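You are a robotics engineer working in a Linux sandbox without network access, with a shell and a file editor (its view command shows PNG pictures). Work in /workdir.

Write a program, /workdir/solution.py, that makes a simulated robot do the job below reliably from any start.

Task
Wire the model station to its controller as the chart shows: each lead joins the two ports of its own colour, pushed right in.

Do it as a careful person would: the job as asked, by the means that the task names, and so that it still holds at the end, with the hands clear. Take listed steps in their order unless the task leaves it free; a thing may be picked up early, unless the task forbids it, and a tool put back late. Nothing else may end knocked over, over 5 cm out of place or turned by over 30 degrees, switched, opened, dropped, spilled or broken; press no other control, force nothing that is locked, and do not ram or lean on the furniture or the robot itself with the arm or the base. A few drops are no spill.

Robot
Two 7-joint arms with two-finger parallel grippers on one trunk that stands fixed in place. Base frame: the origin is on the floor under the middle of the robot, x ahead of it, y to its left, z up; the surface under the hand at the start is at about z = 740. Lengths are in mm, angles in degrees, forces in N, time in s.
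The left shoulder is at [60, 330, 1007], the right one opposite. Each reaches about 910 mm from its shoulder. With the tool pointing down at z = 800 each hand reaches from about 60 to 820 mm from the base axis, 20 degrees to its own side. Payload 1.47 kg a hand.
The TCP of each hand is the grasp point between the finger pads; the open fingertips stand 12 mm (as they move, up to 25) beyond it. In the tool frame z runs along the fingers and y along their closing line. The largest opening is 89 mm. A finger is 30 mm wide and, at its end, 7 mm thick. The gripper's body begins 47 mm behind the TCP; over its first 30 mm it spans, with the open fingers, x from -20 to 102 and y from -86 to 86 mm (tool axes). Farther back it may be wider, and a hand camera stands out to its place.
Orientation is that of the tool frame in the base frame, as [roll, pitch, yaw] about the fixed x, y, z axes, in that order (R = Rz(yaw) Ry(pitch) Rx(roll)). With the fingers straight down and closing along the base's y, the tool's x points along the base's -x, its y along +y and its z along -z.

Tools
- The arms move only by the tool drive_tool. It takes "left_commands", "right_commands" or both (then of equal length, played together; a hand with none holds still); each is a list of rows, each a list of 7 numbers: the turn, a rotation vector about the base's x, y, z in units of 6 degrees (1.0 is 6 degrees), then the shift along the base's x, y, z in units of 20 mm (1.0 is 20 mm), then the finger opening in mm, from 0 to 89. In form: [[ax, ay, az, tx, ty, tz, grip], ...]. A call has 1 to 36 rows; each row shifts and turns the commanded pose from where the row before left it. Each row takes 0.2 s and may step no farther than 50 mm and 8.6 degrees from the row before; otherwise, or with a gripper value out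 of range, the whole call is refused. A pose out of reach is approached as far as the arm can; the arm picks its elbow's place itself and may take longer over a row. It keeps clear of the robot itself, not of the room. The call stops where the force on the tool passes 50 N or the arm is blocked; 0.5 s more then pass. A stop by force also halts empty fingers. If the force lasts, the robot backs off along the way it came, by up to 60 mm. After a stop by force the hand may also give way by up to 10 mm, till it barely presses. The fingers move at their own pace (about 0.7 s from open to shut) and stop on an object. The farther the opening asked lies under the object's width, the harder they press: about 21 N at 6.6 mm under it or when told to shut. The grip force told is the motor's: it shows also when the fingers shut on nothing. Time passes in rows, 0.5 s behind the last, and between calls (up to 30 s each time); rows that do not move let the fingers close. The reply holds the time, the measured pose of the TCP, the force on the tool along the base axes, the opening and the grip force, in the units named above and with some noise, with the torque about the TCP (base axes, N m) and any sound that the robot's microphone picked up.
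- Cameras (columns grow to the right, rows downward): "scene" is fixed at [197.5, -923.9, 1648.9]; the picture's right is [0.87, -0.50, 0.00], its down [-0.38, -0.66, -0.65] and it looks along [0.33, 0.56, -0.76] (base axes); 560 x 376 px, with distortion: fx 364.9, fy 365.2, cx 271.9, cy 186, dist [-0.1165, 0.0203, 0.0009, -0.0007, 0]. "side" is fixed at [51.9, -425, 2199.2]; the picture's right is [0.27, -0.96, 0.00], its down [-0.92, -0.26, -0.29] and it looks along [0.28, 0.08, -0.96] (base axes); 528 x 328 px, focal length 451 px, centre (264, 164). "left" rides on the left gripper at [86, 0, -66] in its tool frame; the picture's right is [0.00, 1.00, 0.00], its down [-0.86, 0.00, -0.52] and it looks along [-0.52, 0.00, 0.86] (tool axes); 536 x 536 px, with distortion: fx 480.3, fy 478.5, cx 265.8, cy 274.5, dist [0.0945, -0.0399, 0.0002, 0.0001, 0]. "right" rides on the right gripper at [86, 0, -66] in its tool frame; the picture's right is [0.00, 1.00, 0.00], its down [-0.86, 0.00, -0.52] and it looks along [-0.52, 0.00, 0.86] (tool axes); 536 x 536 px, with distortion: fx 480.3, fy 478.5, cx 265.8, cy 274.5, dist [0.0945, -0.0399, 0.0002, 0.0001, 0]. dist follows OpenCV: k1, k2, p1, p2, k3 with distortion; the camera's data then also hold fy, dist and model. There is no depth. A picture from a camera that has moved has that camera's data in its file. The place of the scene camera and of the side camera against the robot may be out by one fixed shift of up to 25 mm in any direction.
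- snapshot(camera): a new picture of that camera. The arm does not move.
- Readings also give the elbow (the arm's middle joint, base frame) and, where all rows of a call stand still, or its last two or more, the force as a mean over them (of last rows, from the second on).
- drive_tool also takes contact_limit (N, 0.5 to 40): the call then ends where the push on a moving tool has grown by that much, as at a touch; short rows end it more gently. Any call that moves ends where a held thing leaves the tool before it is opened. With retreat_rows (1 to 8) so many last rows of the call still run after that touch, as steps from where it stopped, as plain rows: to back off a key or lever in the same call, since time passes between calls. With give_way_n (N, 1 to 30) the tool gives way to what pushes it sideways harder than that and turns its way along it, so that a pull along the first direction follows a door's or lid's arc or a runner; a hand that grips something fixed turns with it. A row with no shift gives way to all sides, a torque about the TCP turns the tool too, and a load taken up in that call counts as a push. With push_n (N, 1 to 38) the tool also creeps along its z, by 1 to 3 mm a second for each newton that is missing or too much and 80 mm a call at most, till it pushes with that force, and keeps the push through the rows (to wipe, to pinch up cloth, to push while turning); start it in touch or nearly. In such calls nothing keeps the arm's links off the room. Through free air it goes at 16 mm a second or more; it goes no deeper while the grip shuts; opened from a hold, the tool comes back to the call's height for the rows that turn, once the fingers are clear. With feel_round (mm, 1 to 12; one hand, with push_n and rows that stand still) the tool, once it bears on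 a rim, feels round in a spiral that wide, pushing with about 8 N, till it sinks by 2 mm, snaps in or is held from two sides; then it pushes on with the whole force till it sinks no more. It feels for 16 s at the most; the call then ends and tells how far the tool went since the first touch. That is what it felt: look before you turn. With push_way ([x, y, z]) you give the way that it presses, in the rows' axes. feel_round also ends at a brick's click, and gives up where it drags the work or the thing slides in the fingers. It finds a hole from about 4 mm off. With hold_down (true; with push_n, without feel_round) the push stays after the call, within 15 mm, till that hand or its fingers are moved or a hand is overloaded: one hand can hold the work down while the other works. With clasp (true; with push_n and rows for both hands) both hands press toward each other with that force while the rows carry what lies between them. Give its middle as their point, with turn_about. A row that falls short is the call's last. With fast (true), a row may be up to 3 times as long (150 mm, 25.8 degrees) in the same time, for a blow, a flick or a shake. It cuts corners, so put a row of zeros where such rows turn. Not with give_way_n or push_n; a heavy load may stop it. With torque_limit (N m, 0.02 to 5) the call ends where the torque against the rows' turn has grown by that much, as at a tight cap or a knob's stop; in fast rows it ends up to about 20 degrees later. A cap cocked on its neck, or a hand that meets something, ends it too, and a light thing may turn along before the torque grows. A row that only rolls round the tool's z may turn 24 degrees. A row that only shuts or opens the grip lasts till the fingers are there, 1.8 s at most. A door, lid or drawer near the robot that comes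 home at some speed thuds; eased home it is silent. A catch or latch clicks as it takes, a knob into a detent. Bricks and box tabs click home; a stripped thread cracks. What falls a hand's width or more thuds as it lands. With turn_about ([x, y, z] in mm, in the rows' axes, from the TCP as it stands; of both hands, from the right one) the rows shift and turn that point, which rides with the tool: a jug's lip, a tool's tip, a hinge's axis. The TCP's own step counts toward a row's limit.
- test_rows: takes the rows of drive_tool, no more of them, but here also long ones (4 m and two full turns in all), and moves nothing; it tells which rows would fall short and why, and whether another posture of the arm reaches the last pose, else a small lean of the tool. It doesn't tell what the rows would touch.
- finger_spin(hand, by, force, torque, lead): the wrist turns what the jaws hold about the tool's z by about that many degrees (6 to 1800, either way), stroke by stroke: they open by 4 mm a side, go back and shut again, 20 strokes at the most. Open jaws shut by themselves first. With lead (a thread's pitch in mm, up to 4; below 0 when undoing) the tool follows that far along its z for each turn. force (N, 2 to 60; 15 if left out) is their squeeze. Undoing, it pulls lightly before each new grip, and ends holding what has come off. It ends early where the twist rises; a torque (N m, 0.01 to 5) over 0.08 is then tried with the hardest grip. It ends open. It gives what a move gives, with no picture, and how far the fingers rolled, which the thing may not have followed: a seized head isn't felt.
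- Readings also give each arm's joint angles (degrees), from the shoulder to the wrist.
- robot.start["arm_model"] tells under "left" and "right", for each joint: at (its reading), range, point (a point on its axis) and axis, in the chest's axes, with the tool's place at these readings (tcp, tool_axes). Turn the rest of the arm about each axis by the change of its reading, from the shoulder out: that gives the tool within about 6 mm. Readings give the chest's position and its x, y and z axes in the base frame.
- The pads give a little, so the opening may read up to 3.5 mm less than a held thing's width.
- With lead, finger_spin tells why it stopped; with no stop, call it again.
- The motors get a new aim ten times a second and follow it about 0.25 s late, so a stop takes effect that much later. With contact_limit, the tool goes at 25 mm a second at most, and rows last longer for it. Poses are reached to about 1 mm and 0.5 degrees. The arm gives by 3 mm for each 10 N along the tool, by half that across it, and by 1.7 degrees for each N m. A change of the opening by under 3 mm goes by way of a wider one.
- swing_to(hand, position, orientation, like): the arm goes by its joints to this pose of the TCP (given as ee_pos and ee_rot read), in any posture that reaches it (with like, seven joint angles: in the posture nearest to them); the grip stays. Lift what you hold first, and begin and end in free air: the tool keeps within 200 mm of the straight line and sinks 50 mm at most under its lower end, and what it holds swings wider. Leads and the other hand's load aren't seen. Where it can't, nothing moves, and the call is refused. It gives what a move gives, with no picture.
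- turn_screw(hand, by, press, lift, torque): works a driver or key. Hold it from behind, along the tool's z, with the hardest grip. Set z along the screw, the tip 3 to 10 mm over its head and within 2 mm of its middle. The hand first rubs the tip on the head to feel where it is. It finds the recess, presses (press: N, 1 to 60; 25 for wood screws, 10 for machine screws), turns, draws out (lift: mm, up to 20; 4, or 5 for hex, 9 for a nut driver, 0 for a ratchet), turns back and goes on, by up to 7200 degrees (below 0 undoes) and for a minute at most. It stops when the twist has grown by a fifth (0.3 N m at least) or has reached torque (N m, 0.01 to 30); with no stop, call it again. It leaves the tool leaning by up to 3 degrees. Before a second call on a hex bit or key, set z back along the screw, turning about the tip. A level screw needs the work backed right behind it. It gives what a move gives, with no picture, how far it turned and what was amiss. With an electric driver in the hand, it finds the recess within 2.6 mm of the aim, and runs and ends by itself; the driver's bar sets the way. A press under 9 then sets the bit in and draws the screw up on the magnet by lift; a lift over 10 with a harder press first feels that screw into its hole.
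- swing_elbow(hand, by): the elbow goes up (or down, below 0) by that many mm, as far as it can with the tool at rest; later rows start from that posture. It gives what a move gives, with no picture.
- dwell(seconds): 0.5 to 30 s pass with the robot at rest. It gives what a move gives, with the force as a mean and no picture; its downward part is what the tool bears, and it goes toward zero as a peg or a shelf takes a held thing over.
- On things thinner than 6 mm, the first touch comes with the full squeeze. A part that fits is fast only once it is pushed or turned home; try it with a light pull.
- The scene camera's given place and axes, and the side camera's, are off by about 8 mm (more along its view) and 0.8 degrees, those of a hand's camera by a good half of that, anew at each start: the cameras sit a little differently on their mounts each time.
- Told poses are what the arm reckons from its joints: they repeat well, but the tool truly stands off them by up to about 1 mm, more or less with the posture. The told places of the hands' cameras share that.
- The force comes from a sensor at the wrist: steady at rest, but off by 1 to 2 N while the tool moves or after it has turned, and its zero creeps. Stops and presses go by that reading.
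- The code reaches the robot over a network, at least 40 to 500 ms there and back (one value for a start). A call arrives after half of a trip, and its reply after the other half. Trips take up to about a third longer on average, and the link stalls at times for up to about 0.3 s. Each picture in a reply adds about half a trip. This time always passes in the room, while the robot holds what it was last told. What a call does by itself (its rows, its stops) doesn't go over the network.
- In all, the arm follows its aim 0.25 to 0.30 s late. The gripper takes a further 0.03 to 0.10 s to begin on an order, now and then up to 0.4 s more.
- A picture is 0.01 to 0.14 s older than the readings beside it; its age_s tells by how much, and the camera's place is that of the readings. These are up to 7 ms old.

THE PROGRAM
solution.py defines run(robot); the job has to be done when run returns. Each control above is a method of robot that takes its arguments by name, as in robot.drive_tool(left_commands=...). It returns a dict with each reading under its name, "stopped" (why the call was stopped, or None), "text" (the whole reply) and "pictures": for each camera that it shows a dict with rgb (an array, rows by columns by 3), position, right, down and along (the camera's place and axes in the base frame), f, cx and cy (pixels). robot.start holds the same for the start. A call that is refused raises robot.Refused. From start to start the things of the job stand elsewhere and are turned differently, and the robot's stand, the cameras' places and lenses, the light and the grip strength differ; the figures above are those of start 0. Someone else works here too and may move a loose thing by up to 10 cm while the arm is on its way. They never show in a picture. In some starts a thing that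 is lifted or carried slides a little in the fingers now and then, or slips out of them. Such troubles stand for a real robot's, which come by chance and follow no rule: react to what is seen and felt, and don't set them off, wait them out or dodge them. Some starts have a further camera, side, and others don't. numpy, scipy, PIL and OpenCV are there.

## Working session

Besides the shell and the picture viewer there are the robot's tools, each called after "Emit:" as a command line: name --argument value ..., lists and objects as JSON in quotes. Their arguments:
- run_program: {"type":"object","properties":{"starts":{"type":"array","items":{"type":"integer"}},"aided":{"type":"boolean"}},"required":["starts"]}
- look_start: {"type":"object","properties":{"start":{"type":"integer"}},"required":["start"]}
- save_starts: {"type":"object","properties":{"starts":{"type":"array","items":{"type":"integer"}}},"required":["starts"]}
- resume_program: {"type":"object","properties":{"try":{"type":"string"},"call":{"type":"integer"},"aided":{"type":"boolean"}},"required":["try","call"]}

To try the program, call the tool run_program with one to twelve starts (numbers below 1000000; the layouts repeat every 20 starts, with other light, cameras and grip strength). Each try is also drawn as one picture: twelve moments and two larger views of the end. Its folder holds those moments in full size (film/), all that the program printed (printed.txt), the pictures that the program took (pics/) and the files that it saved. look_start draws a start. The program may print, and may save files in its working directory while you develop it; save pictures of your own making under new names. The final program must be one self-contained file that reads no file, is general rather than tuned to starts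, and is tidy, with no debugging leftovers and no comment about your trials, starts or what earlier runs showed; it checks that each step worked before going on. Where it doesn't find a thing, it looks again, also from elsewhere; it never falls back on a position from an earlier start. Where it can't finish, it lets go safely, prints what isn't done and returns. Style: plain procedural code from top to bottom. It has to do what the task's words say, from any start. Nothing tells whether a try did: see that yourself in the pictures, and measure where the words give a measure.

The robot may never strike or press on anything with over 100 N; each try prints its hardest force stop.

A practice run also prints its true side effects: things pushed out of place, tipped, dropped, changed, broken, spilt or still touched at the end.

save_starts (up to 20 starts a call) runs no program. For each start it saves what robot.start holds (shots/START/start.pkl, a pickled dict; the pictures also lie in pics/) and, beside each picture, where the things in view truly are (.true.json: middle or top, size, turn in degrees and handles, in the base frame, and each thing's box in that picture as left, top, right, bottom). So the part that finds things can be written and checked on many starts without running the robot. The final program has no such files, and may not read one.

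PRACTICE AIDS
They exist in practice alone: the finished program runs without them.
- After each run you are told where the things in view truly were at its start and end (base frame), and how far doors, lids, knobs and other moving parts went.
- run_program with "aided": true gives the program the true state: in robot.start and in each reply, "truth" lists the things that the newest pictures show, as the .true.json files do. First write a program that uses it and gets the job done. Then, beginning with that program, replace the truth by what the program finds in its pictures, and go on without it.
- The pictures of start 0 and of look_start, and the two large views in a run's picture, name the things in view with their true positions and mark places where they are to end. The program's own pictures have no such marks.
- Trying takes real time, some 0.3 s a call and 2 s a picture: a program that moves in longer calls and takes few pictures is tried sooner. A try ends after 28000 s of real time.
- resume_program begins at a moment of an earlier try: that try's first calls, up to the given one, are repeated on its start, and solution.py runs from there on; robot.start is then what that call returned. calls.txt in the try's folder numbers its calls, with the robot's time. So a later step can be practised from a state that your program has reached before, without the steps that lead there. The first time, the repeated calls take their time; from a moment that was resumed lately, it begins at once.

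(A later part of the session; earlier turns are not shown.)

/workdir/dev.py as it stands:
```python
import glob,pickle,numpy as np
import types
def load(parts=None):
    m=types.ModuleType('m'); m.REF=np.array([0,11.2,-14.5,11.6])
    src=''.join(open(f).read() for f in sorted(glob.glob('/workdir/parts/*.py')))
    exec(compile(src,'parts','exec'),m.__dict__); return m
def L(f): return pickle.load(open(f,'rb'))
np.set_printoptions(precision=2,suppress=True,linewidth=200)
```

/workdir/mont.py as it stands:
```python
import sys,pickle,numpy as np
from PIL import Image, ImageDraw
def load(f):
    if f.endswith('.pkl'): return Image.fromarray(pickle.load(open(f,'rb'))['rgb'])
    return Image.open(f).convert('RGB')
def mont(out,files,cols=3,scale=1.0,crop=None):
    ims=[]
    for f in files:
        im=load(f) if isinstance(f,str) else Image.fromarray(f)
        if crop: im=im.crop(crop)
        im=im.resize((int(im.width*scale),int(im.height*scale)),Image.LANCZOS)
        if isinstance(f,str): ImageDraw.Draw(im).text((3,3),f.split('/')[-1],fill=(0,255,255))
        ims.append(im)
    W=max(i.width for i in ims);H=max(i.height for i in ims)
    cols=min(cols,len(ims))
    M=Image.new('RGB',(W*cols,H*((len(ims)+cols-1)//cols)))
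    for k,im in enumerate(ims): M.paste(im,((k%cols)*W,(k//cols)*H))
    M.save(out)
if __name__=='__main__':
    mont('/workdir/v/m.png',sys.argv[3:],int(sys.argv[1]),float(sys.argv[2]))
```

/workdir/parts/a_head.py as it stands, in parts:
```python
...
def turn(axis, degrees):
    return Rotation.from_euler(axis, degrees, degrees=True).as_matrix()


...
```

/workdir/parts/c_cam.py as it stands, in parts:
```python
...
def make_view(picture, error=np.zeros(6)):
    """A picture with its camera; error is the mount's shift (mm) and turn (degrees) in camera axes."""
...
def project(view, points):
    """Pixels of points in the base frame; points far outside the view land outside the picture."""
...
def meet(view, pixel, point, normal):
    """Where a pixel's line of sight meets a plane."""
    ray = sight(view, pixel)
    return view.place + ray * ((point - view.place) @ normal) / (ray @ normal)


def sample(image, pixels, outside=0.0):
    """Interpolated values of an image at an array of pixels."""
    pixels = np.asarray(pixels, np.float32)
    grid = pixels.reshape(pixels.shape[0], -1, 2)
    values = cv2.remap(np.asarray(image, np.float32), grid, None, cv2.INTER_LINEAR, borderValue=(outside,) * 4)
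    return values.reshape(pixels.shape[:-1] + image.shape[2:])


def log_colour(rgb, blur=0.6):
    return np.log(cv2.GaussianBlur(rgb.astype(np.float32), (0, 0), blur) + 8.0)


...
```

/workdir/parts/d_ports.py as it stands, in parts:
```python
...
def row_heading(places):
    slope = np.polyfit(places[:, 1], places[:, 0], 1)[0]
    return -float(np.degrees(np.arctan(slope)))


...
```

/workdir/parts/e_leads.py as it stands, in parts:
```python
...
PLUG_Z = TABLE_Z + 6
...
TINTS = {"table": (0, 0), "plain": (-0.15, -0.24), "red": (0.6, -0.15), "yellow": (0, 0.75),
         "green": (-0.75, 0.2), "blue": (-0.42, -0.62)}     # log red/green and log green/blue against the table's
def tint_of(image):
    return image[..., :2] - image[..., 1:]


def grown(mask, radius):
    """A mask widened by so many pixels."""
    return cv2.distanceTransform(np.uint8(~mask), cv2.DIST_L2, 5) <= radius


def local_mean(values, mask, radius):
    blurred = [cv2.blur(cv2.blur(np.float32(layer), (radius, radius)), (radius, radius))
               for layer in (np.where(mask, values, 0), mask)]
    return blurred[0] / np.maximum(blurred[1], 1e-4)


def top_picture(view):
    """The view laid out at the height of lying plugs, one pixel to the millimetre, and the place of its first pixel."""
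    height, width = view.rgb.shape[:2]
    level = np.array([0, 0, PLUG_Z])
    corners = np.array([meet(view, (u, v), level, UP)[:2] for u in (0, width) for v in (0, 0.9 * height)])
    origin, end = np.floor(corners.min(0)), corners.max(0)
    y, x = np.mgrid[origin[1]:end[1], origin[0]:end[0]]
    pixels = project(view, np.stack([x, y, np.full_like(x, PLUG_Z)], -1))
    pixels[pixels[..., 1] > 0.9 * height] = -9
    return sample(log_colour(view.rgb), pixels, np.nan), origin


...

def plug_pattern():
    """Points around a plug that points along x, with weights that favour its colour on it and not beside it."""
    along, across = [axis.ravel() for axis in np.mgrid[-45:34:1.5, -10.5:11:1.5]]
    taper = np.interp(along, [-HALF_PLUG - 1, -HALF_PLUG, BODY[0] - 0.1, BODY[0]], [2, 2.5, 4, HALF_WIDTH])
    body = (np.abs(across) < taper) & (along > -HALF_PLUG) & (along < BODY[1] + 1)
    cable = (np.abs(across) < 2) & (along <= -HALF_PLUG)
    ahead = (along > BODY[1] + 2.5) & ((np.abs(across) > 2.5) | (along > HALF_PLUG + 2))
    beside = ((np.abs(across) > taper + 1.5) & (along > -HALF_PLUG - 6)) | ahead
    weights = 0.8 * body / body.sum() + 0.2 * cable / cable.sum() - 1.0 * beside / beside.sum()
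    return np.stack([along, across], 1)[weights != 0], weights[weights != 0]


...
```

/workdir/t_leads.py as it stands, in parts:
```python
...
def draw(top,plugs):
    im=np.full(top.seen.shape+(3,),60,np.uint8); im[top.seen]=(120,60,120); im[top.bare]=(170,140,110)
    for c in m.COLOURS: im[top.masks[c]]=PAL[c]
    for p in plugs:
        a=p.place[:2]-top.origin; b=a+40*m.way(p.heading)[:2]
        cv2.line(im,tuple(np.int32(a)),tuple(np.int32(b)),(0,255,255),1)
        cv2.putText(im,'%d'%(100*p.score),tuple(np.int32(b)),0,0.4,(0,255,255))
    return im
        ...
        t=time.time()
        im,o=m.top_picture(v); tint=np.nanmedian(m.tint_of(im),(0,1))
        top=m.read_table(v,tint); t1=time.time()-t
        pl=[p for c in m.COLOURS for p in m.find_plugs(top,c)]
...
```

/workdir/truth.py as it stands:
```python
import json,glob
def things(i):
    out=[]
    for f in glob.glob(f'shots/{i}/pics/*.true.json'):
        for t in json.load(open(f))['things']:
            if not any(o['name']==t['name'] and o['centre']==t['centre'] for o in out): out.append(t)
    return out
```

View /workdir/v/m.png

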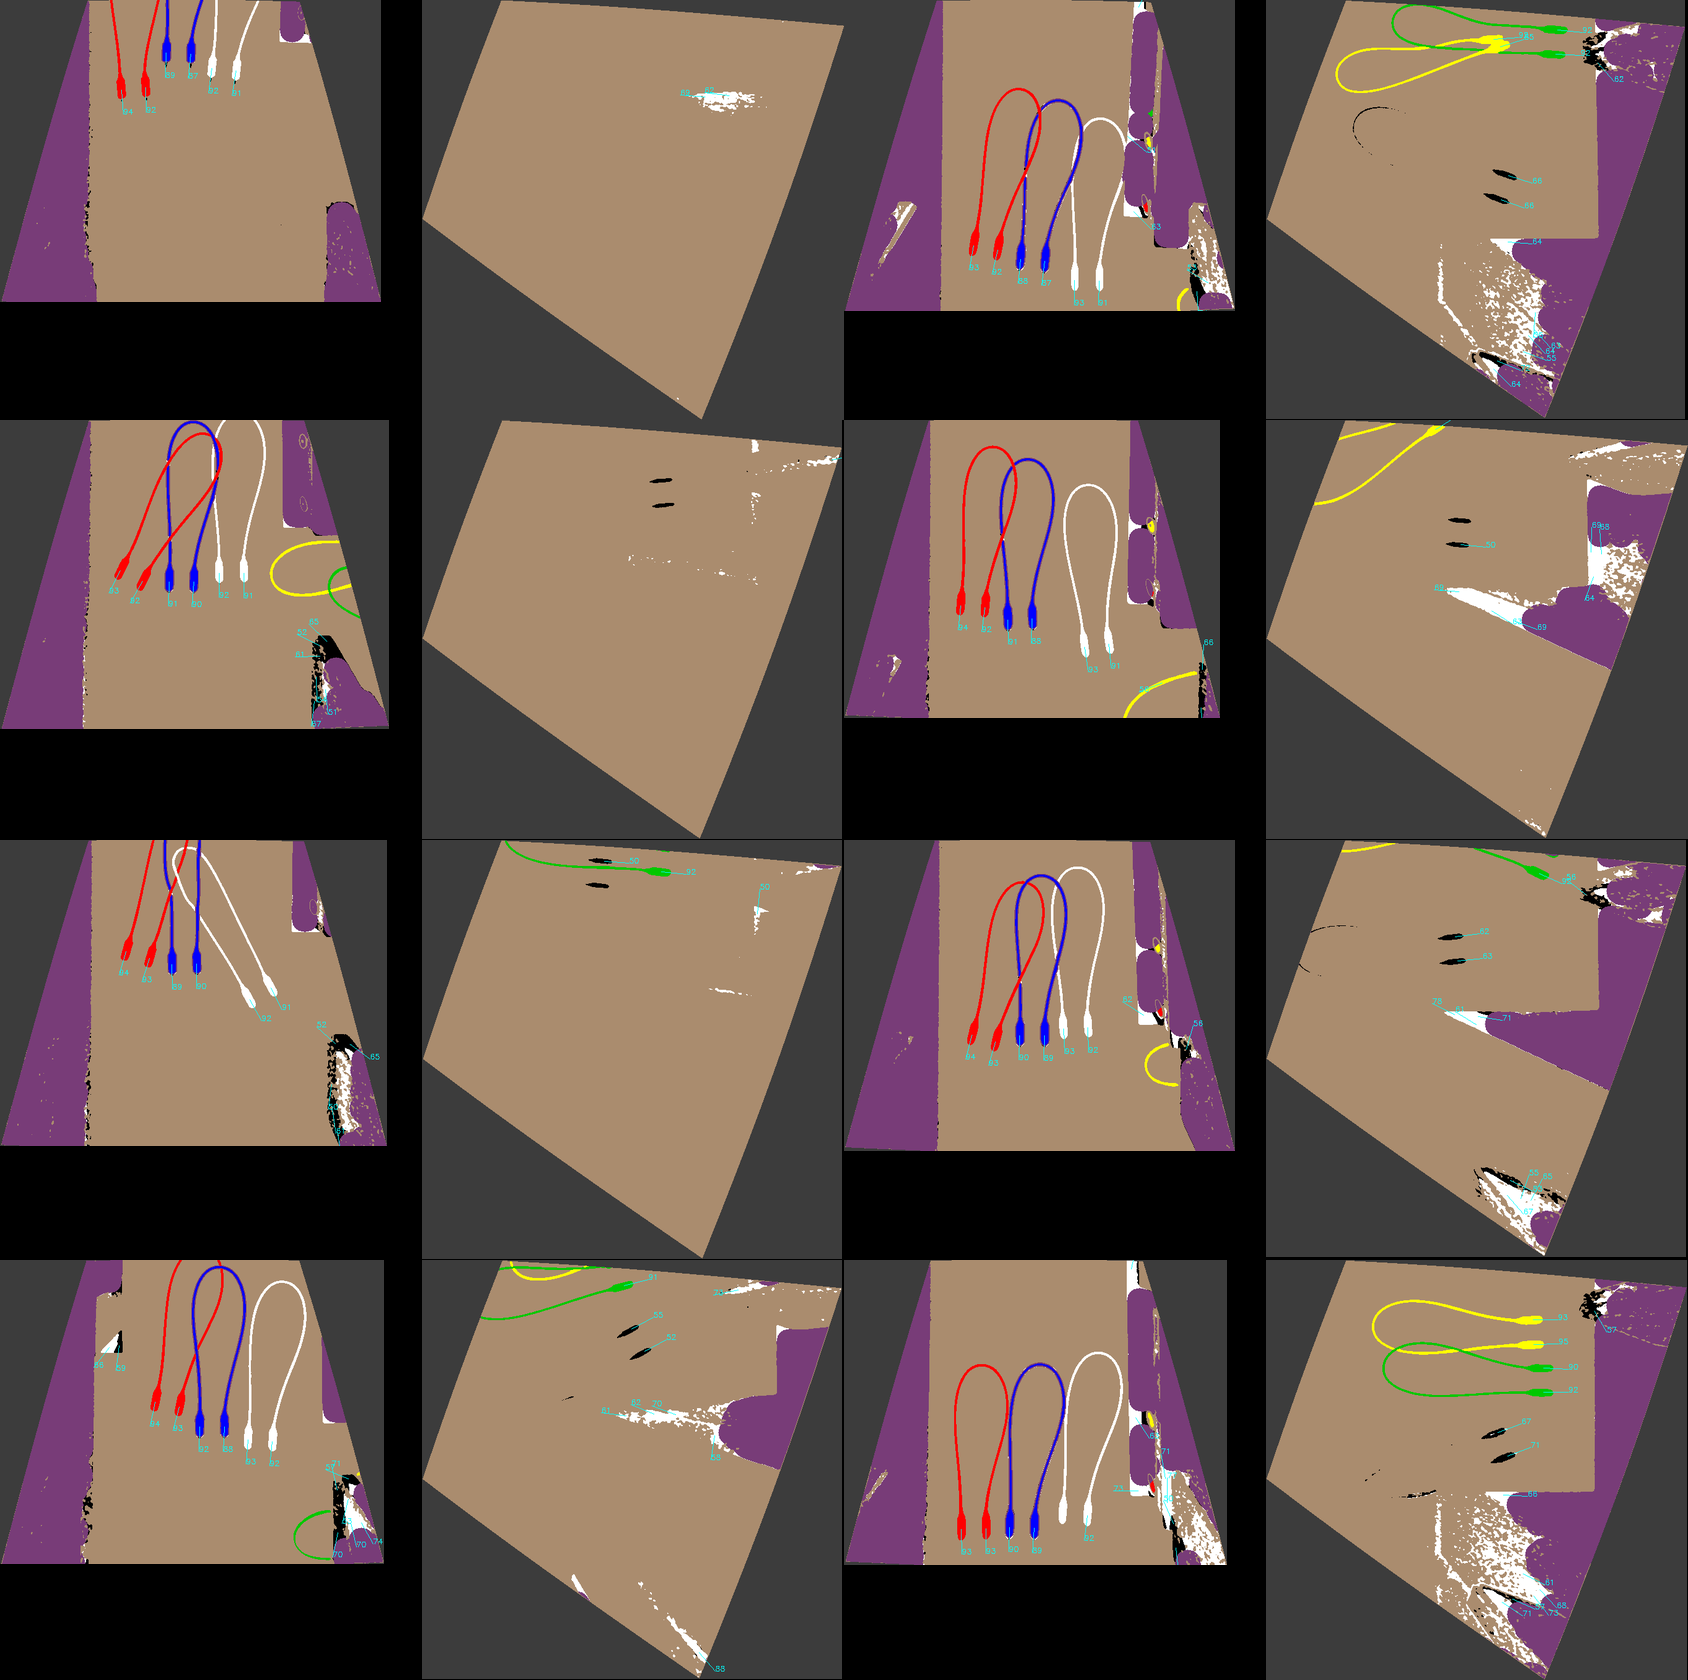

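```bash
cd /workdir && cat > t_tint.py <<'E'
from dev import *
import sys,cv2
from mont import mont
m=load()
P=L('ports.pkl')
ims=[]
for st in (0,5,18,19):
    pic=L(f'runs/004_start{st}/l0.pkl'); v=m.make_view(pic)
    im,o=m.top_picture(v); y,x=np.mgrid[:im.shape[0],:im.shape[1]]; x=x+o[0];y=y+o[1]
    ok=(x<850)&(y<P[st][1][0,1]+400)
    t=np.nanmedian(m.tint_of(im)[ok],0); print(st,t,ok.sum())
    d=cv2.GaussianBlur(np.nan_to_num(m.tint_of(im)-t),(0,0),0.7)
    l=np.nan_to_num(im.mean(2),nan=9); top=l-cv2.morphologyEx(cv2.GaussianBlur(l,(0,0),1),cv2.MORPH_CLOSE,np.ones((21,21)))
    a=np.uint8(np.clip(np.stack([128+600*d[...,0],128+600*d[...,1],128+0*l],-1),0,255))
    b=np.uint8(np.clip(np.stack([255+250*top]*3,-1),0,255))
    c=np.uint8(np.clip(np.nan_to_num(np.exp(im))-8,0,255))
    ims+=[c,a,b]
    k=(top<-0.35)&ok&(x<700)&(np.linalg.norm(d,axis=2)<.25)
    print('  cable',k.sum(),np.percentile(np.c_[d[k],top[k]],[10,50,90],axis=0).T.round(2).tolist(),'noise',d[ok&(top>-.1)].std(0))
mont('v/m.png',ims,6,0.45)
E
OPENBLAS_NUM_THREADS=1 python3 t_tint.py
```

```text
0 [0.2  0.26] 11571
  cable 537 [[-0.08, -0.03, 0.0], [-0.2, -0.09, -0.0], [-1.31, -1.04, -0.48]] noise [0.01 0.01]
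5 [0.29 0.33] 99600
  cable 2154 [[-0.03, -0.02, 0.01], [-0.12, -0.08, 0.04], [-1.2, -0.74, -0.41]] noise [0.02 0.04]
18 [0.24 0.36] 88842
  cable 1424 [[-0.08, -0.02, 0.0], [-0.14, -0.04, 0.05], [-1.25, -0.74, -0.4]] noise [0.02 0.03]
19 [0.25 0.36] 132731
  cable 884 [[-0.04, -0.02, 0.01], [-0.1, -0.03, 0.01], [-1.73, -0.97, -0.48]] noise [0.02 0.05]
```

View /workdir/v/m.png

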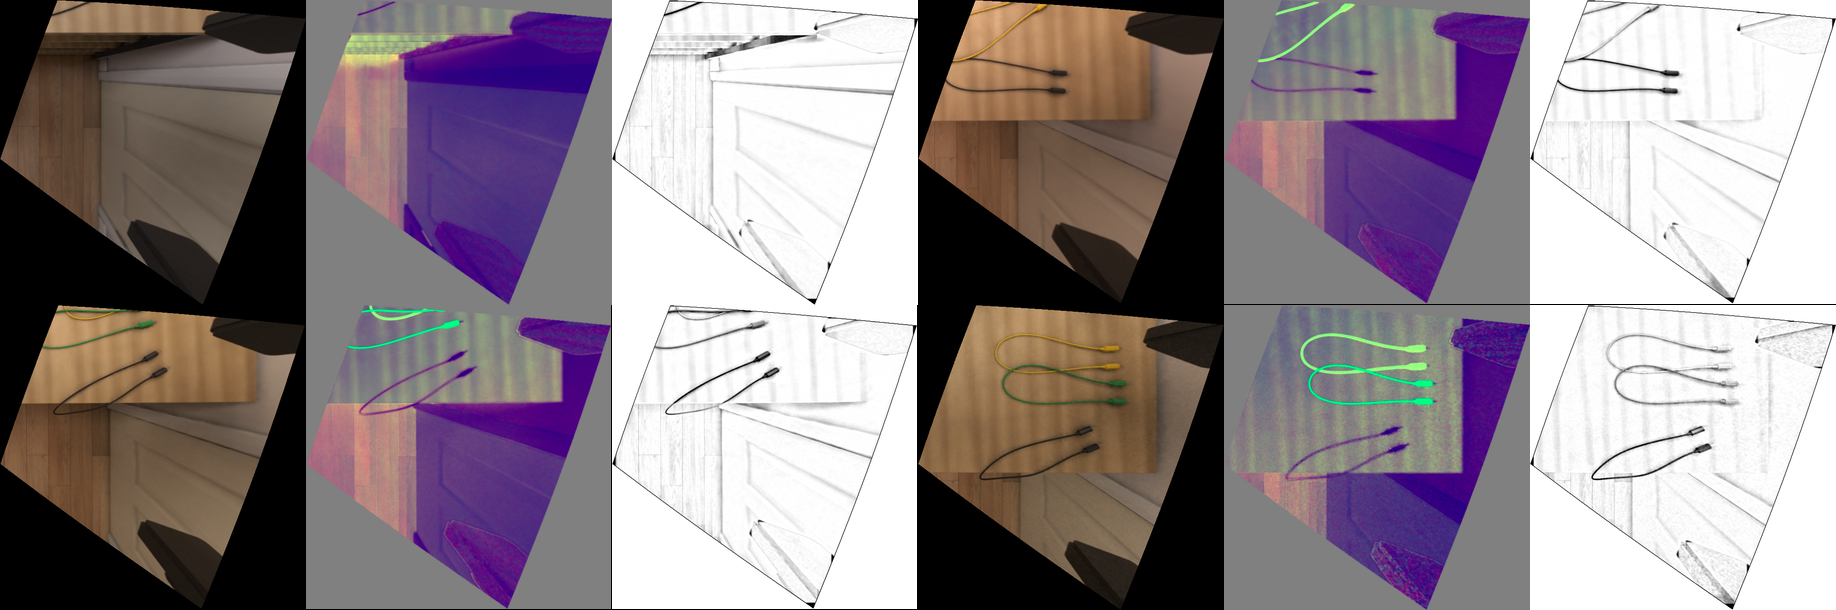

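```bash
cd /workdir && python3 - <<'E'
s=open('parts/e_leads.py').read()
a=s.index('def top_picture'); b=s.index('def plug_pattern')
s=s[:a]+'''def top_picture(view, blinds=()):
    """The view laid out at the height of lying plugs, one pixel to the millimetre, and the place of its first pixel.
    Each blind is a set of points whose hull is left out."""
    image = log_colour(view.rgb)
    height, width = image.shape[:2]
    image[int(0.9 * height):] = np.nan
    for points in blinds:
        hull = cv2.convexHull(np.int32(project(view, points)))
        image[cv2.fillConvexPoly(np.zeros((height, width), np.uint8), hull, 1) > 0] = np.nan
    level = np.array([0, 0, PLUG_Z])
    corners = np.array([meet(view, (u, v), level, UP)[:2] for u in (0, width) for v in (0, 0.9 * height)])
    origin, end = np.floor(corners.min(0)), corners.max(0)
    y, x = np.mgrid[origin[1]:end[1], origin[0]:end[0]]
    return sample(image, project(view, np.stack([x, y, np.full_like(x, PLUG_Z)], -1)), np.nan), origin


def read_table(image, origin, table_tint):
    """Which places of a top picture are table, and which show each colour of lead."""
    seen = ~np.isnan(image[..., 0])
    tint = cv2.GaussianBlur(np.nan_to_num(tint_of(image) - table_tint), (0, 0), 0.7)
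    light = np.nan_to_num(image.mean(2))
    redder, yellower = cv2.GaussianBlur(tint, (0, 0), 1.5).transpose(2, 0, 1)
    bare = seen & (np.abs(redder - 0.4 * yellower) < 0.06) & (np.abs(yellower) < 0.11)
    bare = grown(~grown(~bare, 4), 4)
    table = seen & ~grown(~grown(bare, 30), 30)
    light -= local_mean(light, bare, 41)
    tint -= np.stack([local_mean(layer, bare, 41) for layer in tint.transpose(2, 0, 1)], -1)
    nearest = np.argmin([((tint - known) ** 2).sum(2) for known in TINTS.values()], axis=0)
    masks = {name: table & (nearest == index) for index, name in enumerate(TINTS)}
    coloured = masks["red"] | masks["yellow"] | masks["green"] | masks["blue"]
    greyer = -3 * (tint @ [0.53, 0.85])
    plain = table & ~grown(coloured, 2)
    masks["white"] = plain & (light > -0.15) & (greyer + light > 0.6)
    masks["black"] = plain & (light < -0.15) & (greyer - light > 0.9)
    return SimpleNamespace(origin=origin, seen=seen, table=table, masks={name: masks[name] for name in COLOURS})


def block(origin, axes, *spans):
    """Points all over the surface of a box that spans so far along three axes."""
    grid = np.stack(np.meshgrid(*[np.linspace(*span, 6) for span in spans]), -1).reshape(-1, 3)
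    return origin + grid @ np.array(axes).T


def finger_blinds(position, axes):
    return [np.concatenate([block(position, axes, (-17, 17), (side * 42, side * 54), (-30, 14)),
                            block(position, axes, (-17, 17), (side * 42, side * 80), (-30, -6))]) for side in (-1, 1)]


'''+s[b:]
open('parts/e_leads.py','w').write(s)
s=open('t_leads.py').read()
s=s.replace("im,o=m.top_picture(v); tint=np.nanmedian(m.tint_of(im),(0,1))","""pp=P[st][1]; A=m.turn('z',m.row_heading(pp)); Ln=pp[0,1]-pp[-1,1]
        im,o=m.top_picture(v,m.finger_blinds(*pic['pose'])+[m.block(pp[0],A,(-23,150),(53,-Ln-53),(-40,-26)),m.block(pp[0],A,(-2,130),(33,-Ln-33),(-30,40))])
        y,x=np.mgrid[:im.shape[0],:im.shape[1]]; x=x+o[0];y=y+o[1]
        tint=np.nanmedian(m.tint_of(im)[(x<850)&(x>250)&(y<pp[0,1]+400)],0)""").replace("m.read_table(v,tint)","m.read_table(im,o,tint)").replace("top.bare","top.table")
open('t_leads.py','w').write(s)
E
OPENBLAS_NUM_THREADS=1 python3 t_leads.py 2,5,18,19 t1,t2,l0,l1 4 0.55
```

```text
2 t1 1.0 2.6  red0.94[230,159] red0.93[269,166] bla0.66[183,80] bla0.66[183,111] bla0.63[183,41] bla0.61[184,183] bla0.54[185,-74] bla0.50[185,-31] whi0.94(5.5,-1.0,0) whi0.93(5.5,-0.7,2) blu0.91(2.9,-1.3,0) blu0.90(3.4,-0.9,2)
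2 t2 0.3 0.5  bla0.67[183,-68] bla0.64[184,-121]
2 l0 0.4 1.6  bla0.87(8.9,8.5,1) bla0.85(9.2,7.2,2) yel0.92(-7.8,-4.8,-7) yel0.86(1.3,7.7,-22) gre0.69(-16.9,6.8,1) gre0.53[886,235]
2 l1 0.3 0.8  yel0.92(-2.0,-0.5,-5) yel0.84(5.4,15.1,-24) gre0.93(13.9,9.8,1) gre0.92(13.2,9.0,2)
5 t1 0.3 3.1  red0.94[228,51] red0.92(-0.9,1.1,3) bla0.55[184,169] whi0.93(-0.1,0.5,1) whi0.92(0.0,0.0,3) blu0.91(-0.5,0.5,1) blu0.90(-1.5,1.5,4)
5 t2 0.2 0.3 
5 l0 0.4 0.8  bla0.78(-4.7,-2.7,0) bla0.78(-5.3,-2.5,2) yel0.81(-10.9,-3.5,1)
5 l1 0.6 2.1  yel0.93(-3.7,-6.1,0) yel0.90(-4.5,-5.1,3) gre0.90(-8.2,-0.7,0) gre0.88[879,109]
18 t1 0.3 1.9  red0.94(0.9,-0.7,1) red0.93(1.0,-0.2,3) bla0.68[231,-103] bla0.60[231,-173] whi0.92(2.0,-0.1,0) whi0.92(2.4,-0.8,2) whi0.76[206,-90] whi0.53[241,-133] blu0.92(0.5,-0.0,2) blu0.90(1.0,-0.0,2)
18 t2 0.2 1.3  red0.94(-1.7,-0.7,1) red0.87(-9.2,0.4,4) bla0.65[230,-313] whi0.84[203,-203]
18 l0 0.7 2.3  bla0.85(2.0,-8.0,1) bla0.84(2.6,-8.8,-1) gre0.91[774,189]
18 l1 0.5 1.3  bla0.88(0.8,-11.9,3) bla0.88(2.4,-13.6,-1) yel0.94(-2.5,-11.7,0) yel0.93(-2.6,-10.9,2) gre0.93[772,186] gre0.91[763,148]
19 t1 0.3 1.3  red0.94(7.0,0.7,1) red0.93(8.5,0.5,3) bla0.69[182,181] bla0.63[183,131] bla0.58[181,220] whi0.93(10.0,-0.7,0) whi0.93(10.3,-2.1,2) blu0.91(9.0,0.2,1) blu0.91(9.0,-0.1,3)
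19 t2 0.3 0.6  bla0.68[183,-62]
19 l0 0.5 1.6  bla0.88(2.1,2.9,0) bla0.86(3.9,2.4,3) yel0.95(4.4,2.7,1) yel0.93(5.0,3.0,3) gre0.93[897,363] gre0.90[897,324]
19 l1 0.3 0.6  yel0.94(4.5,0.5,3)
```

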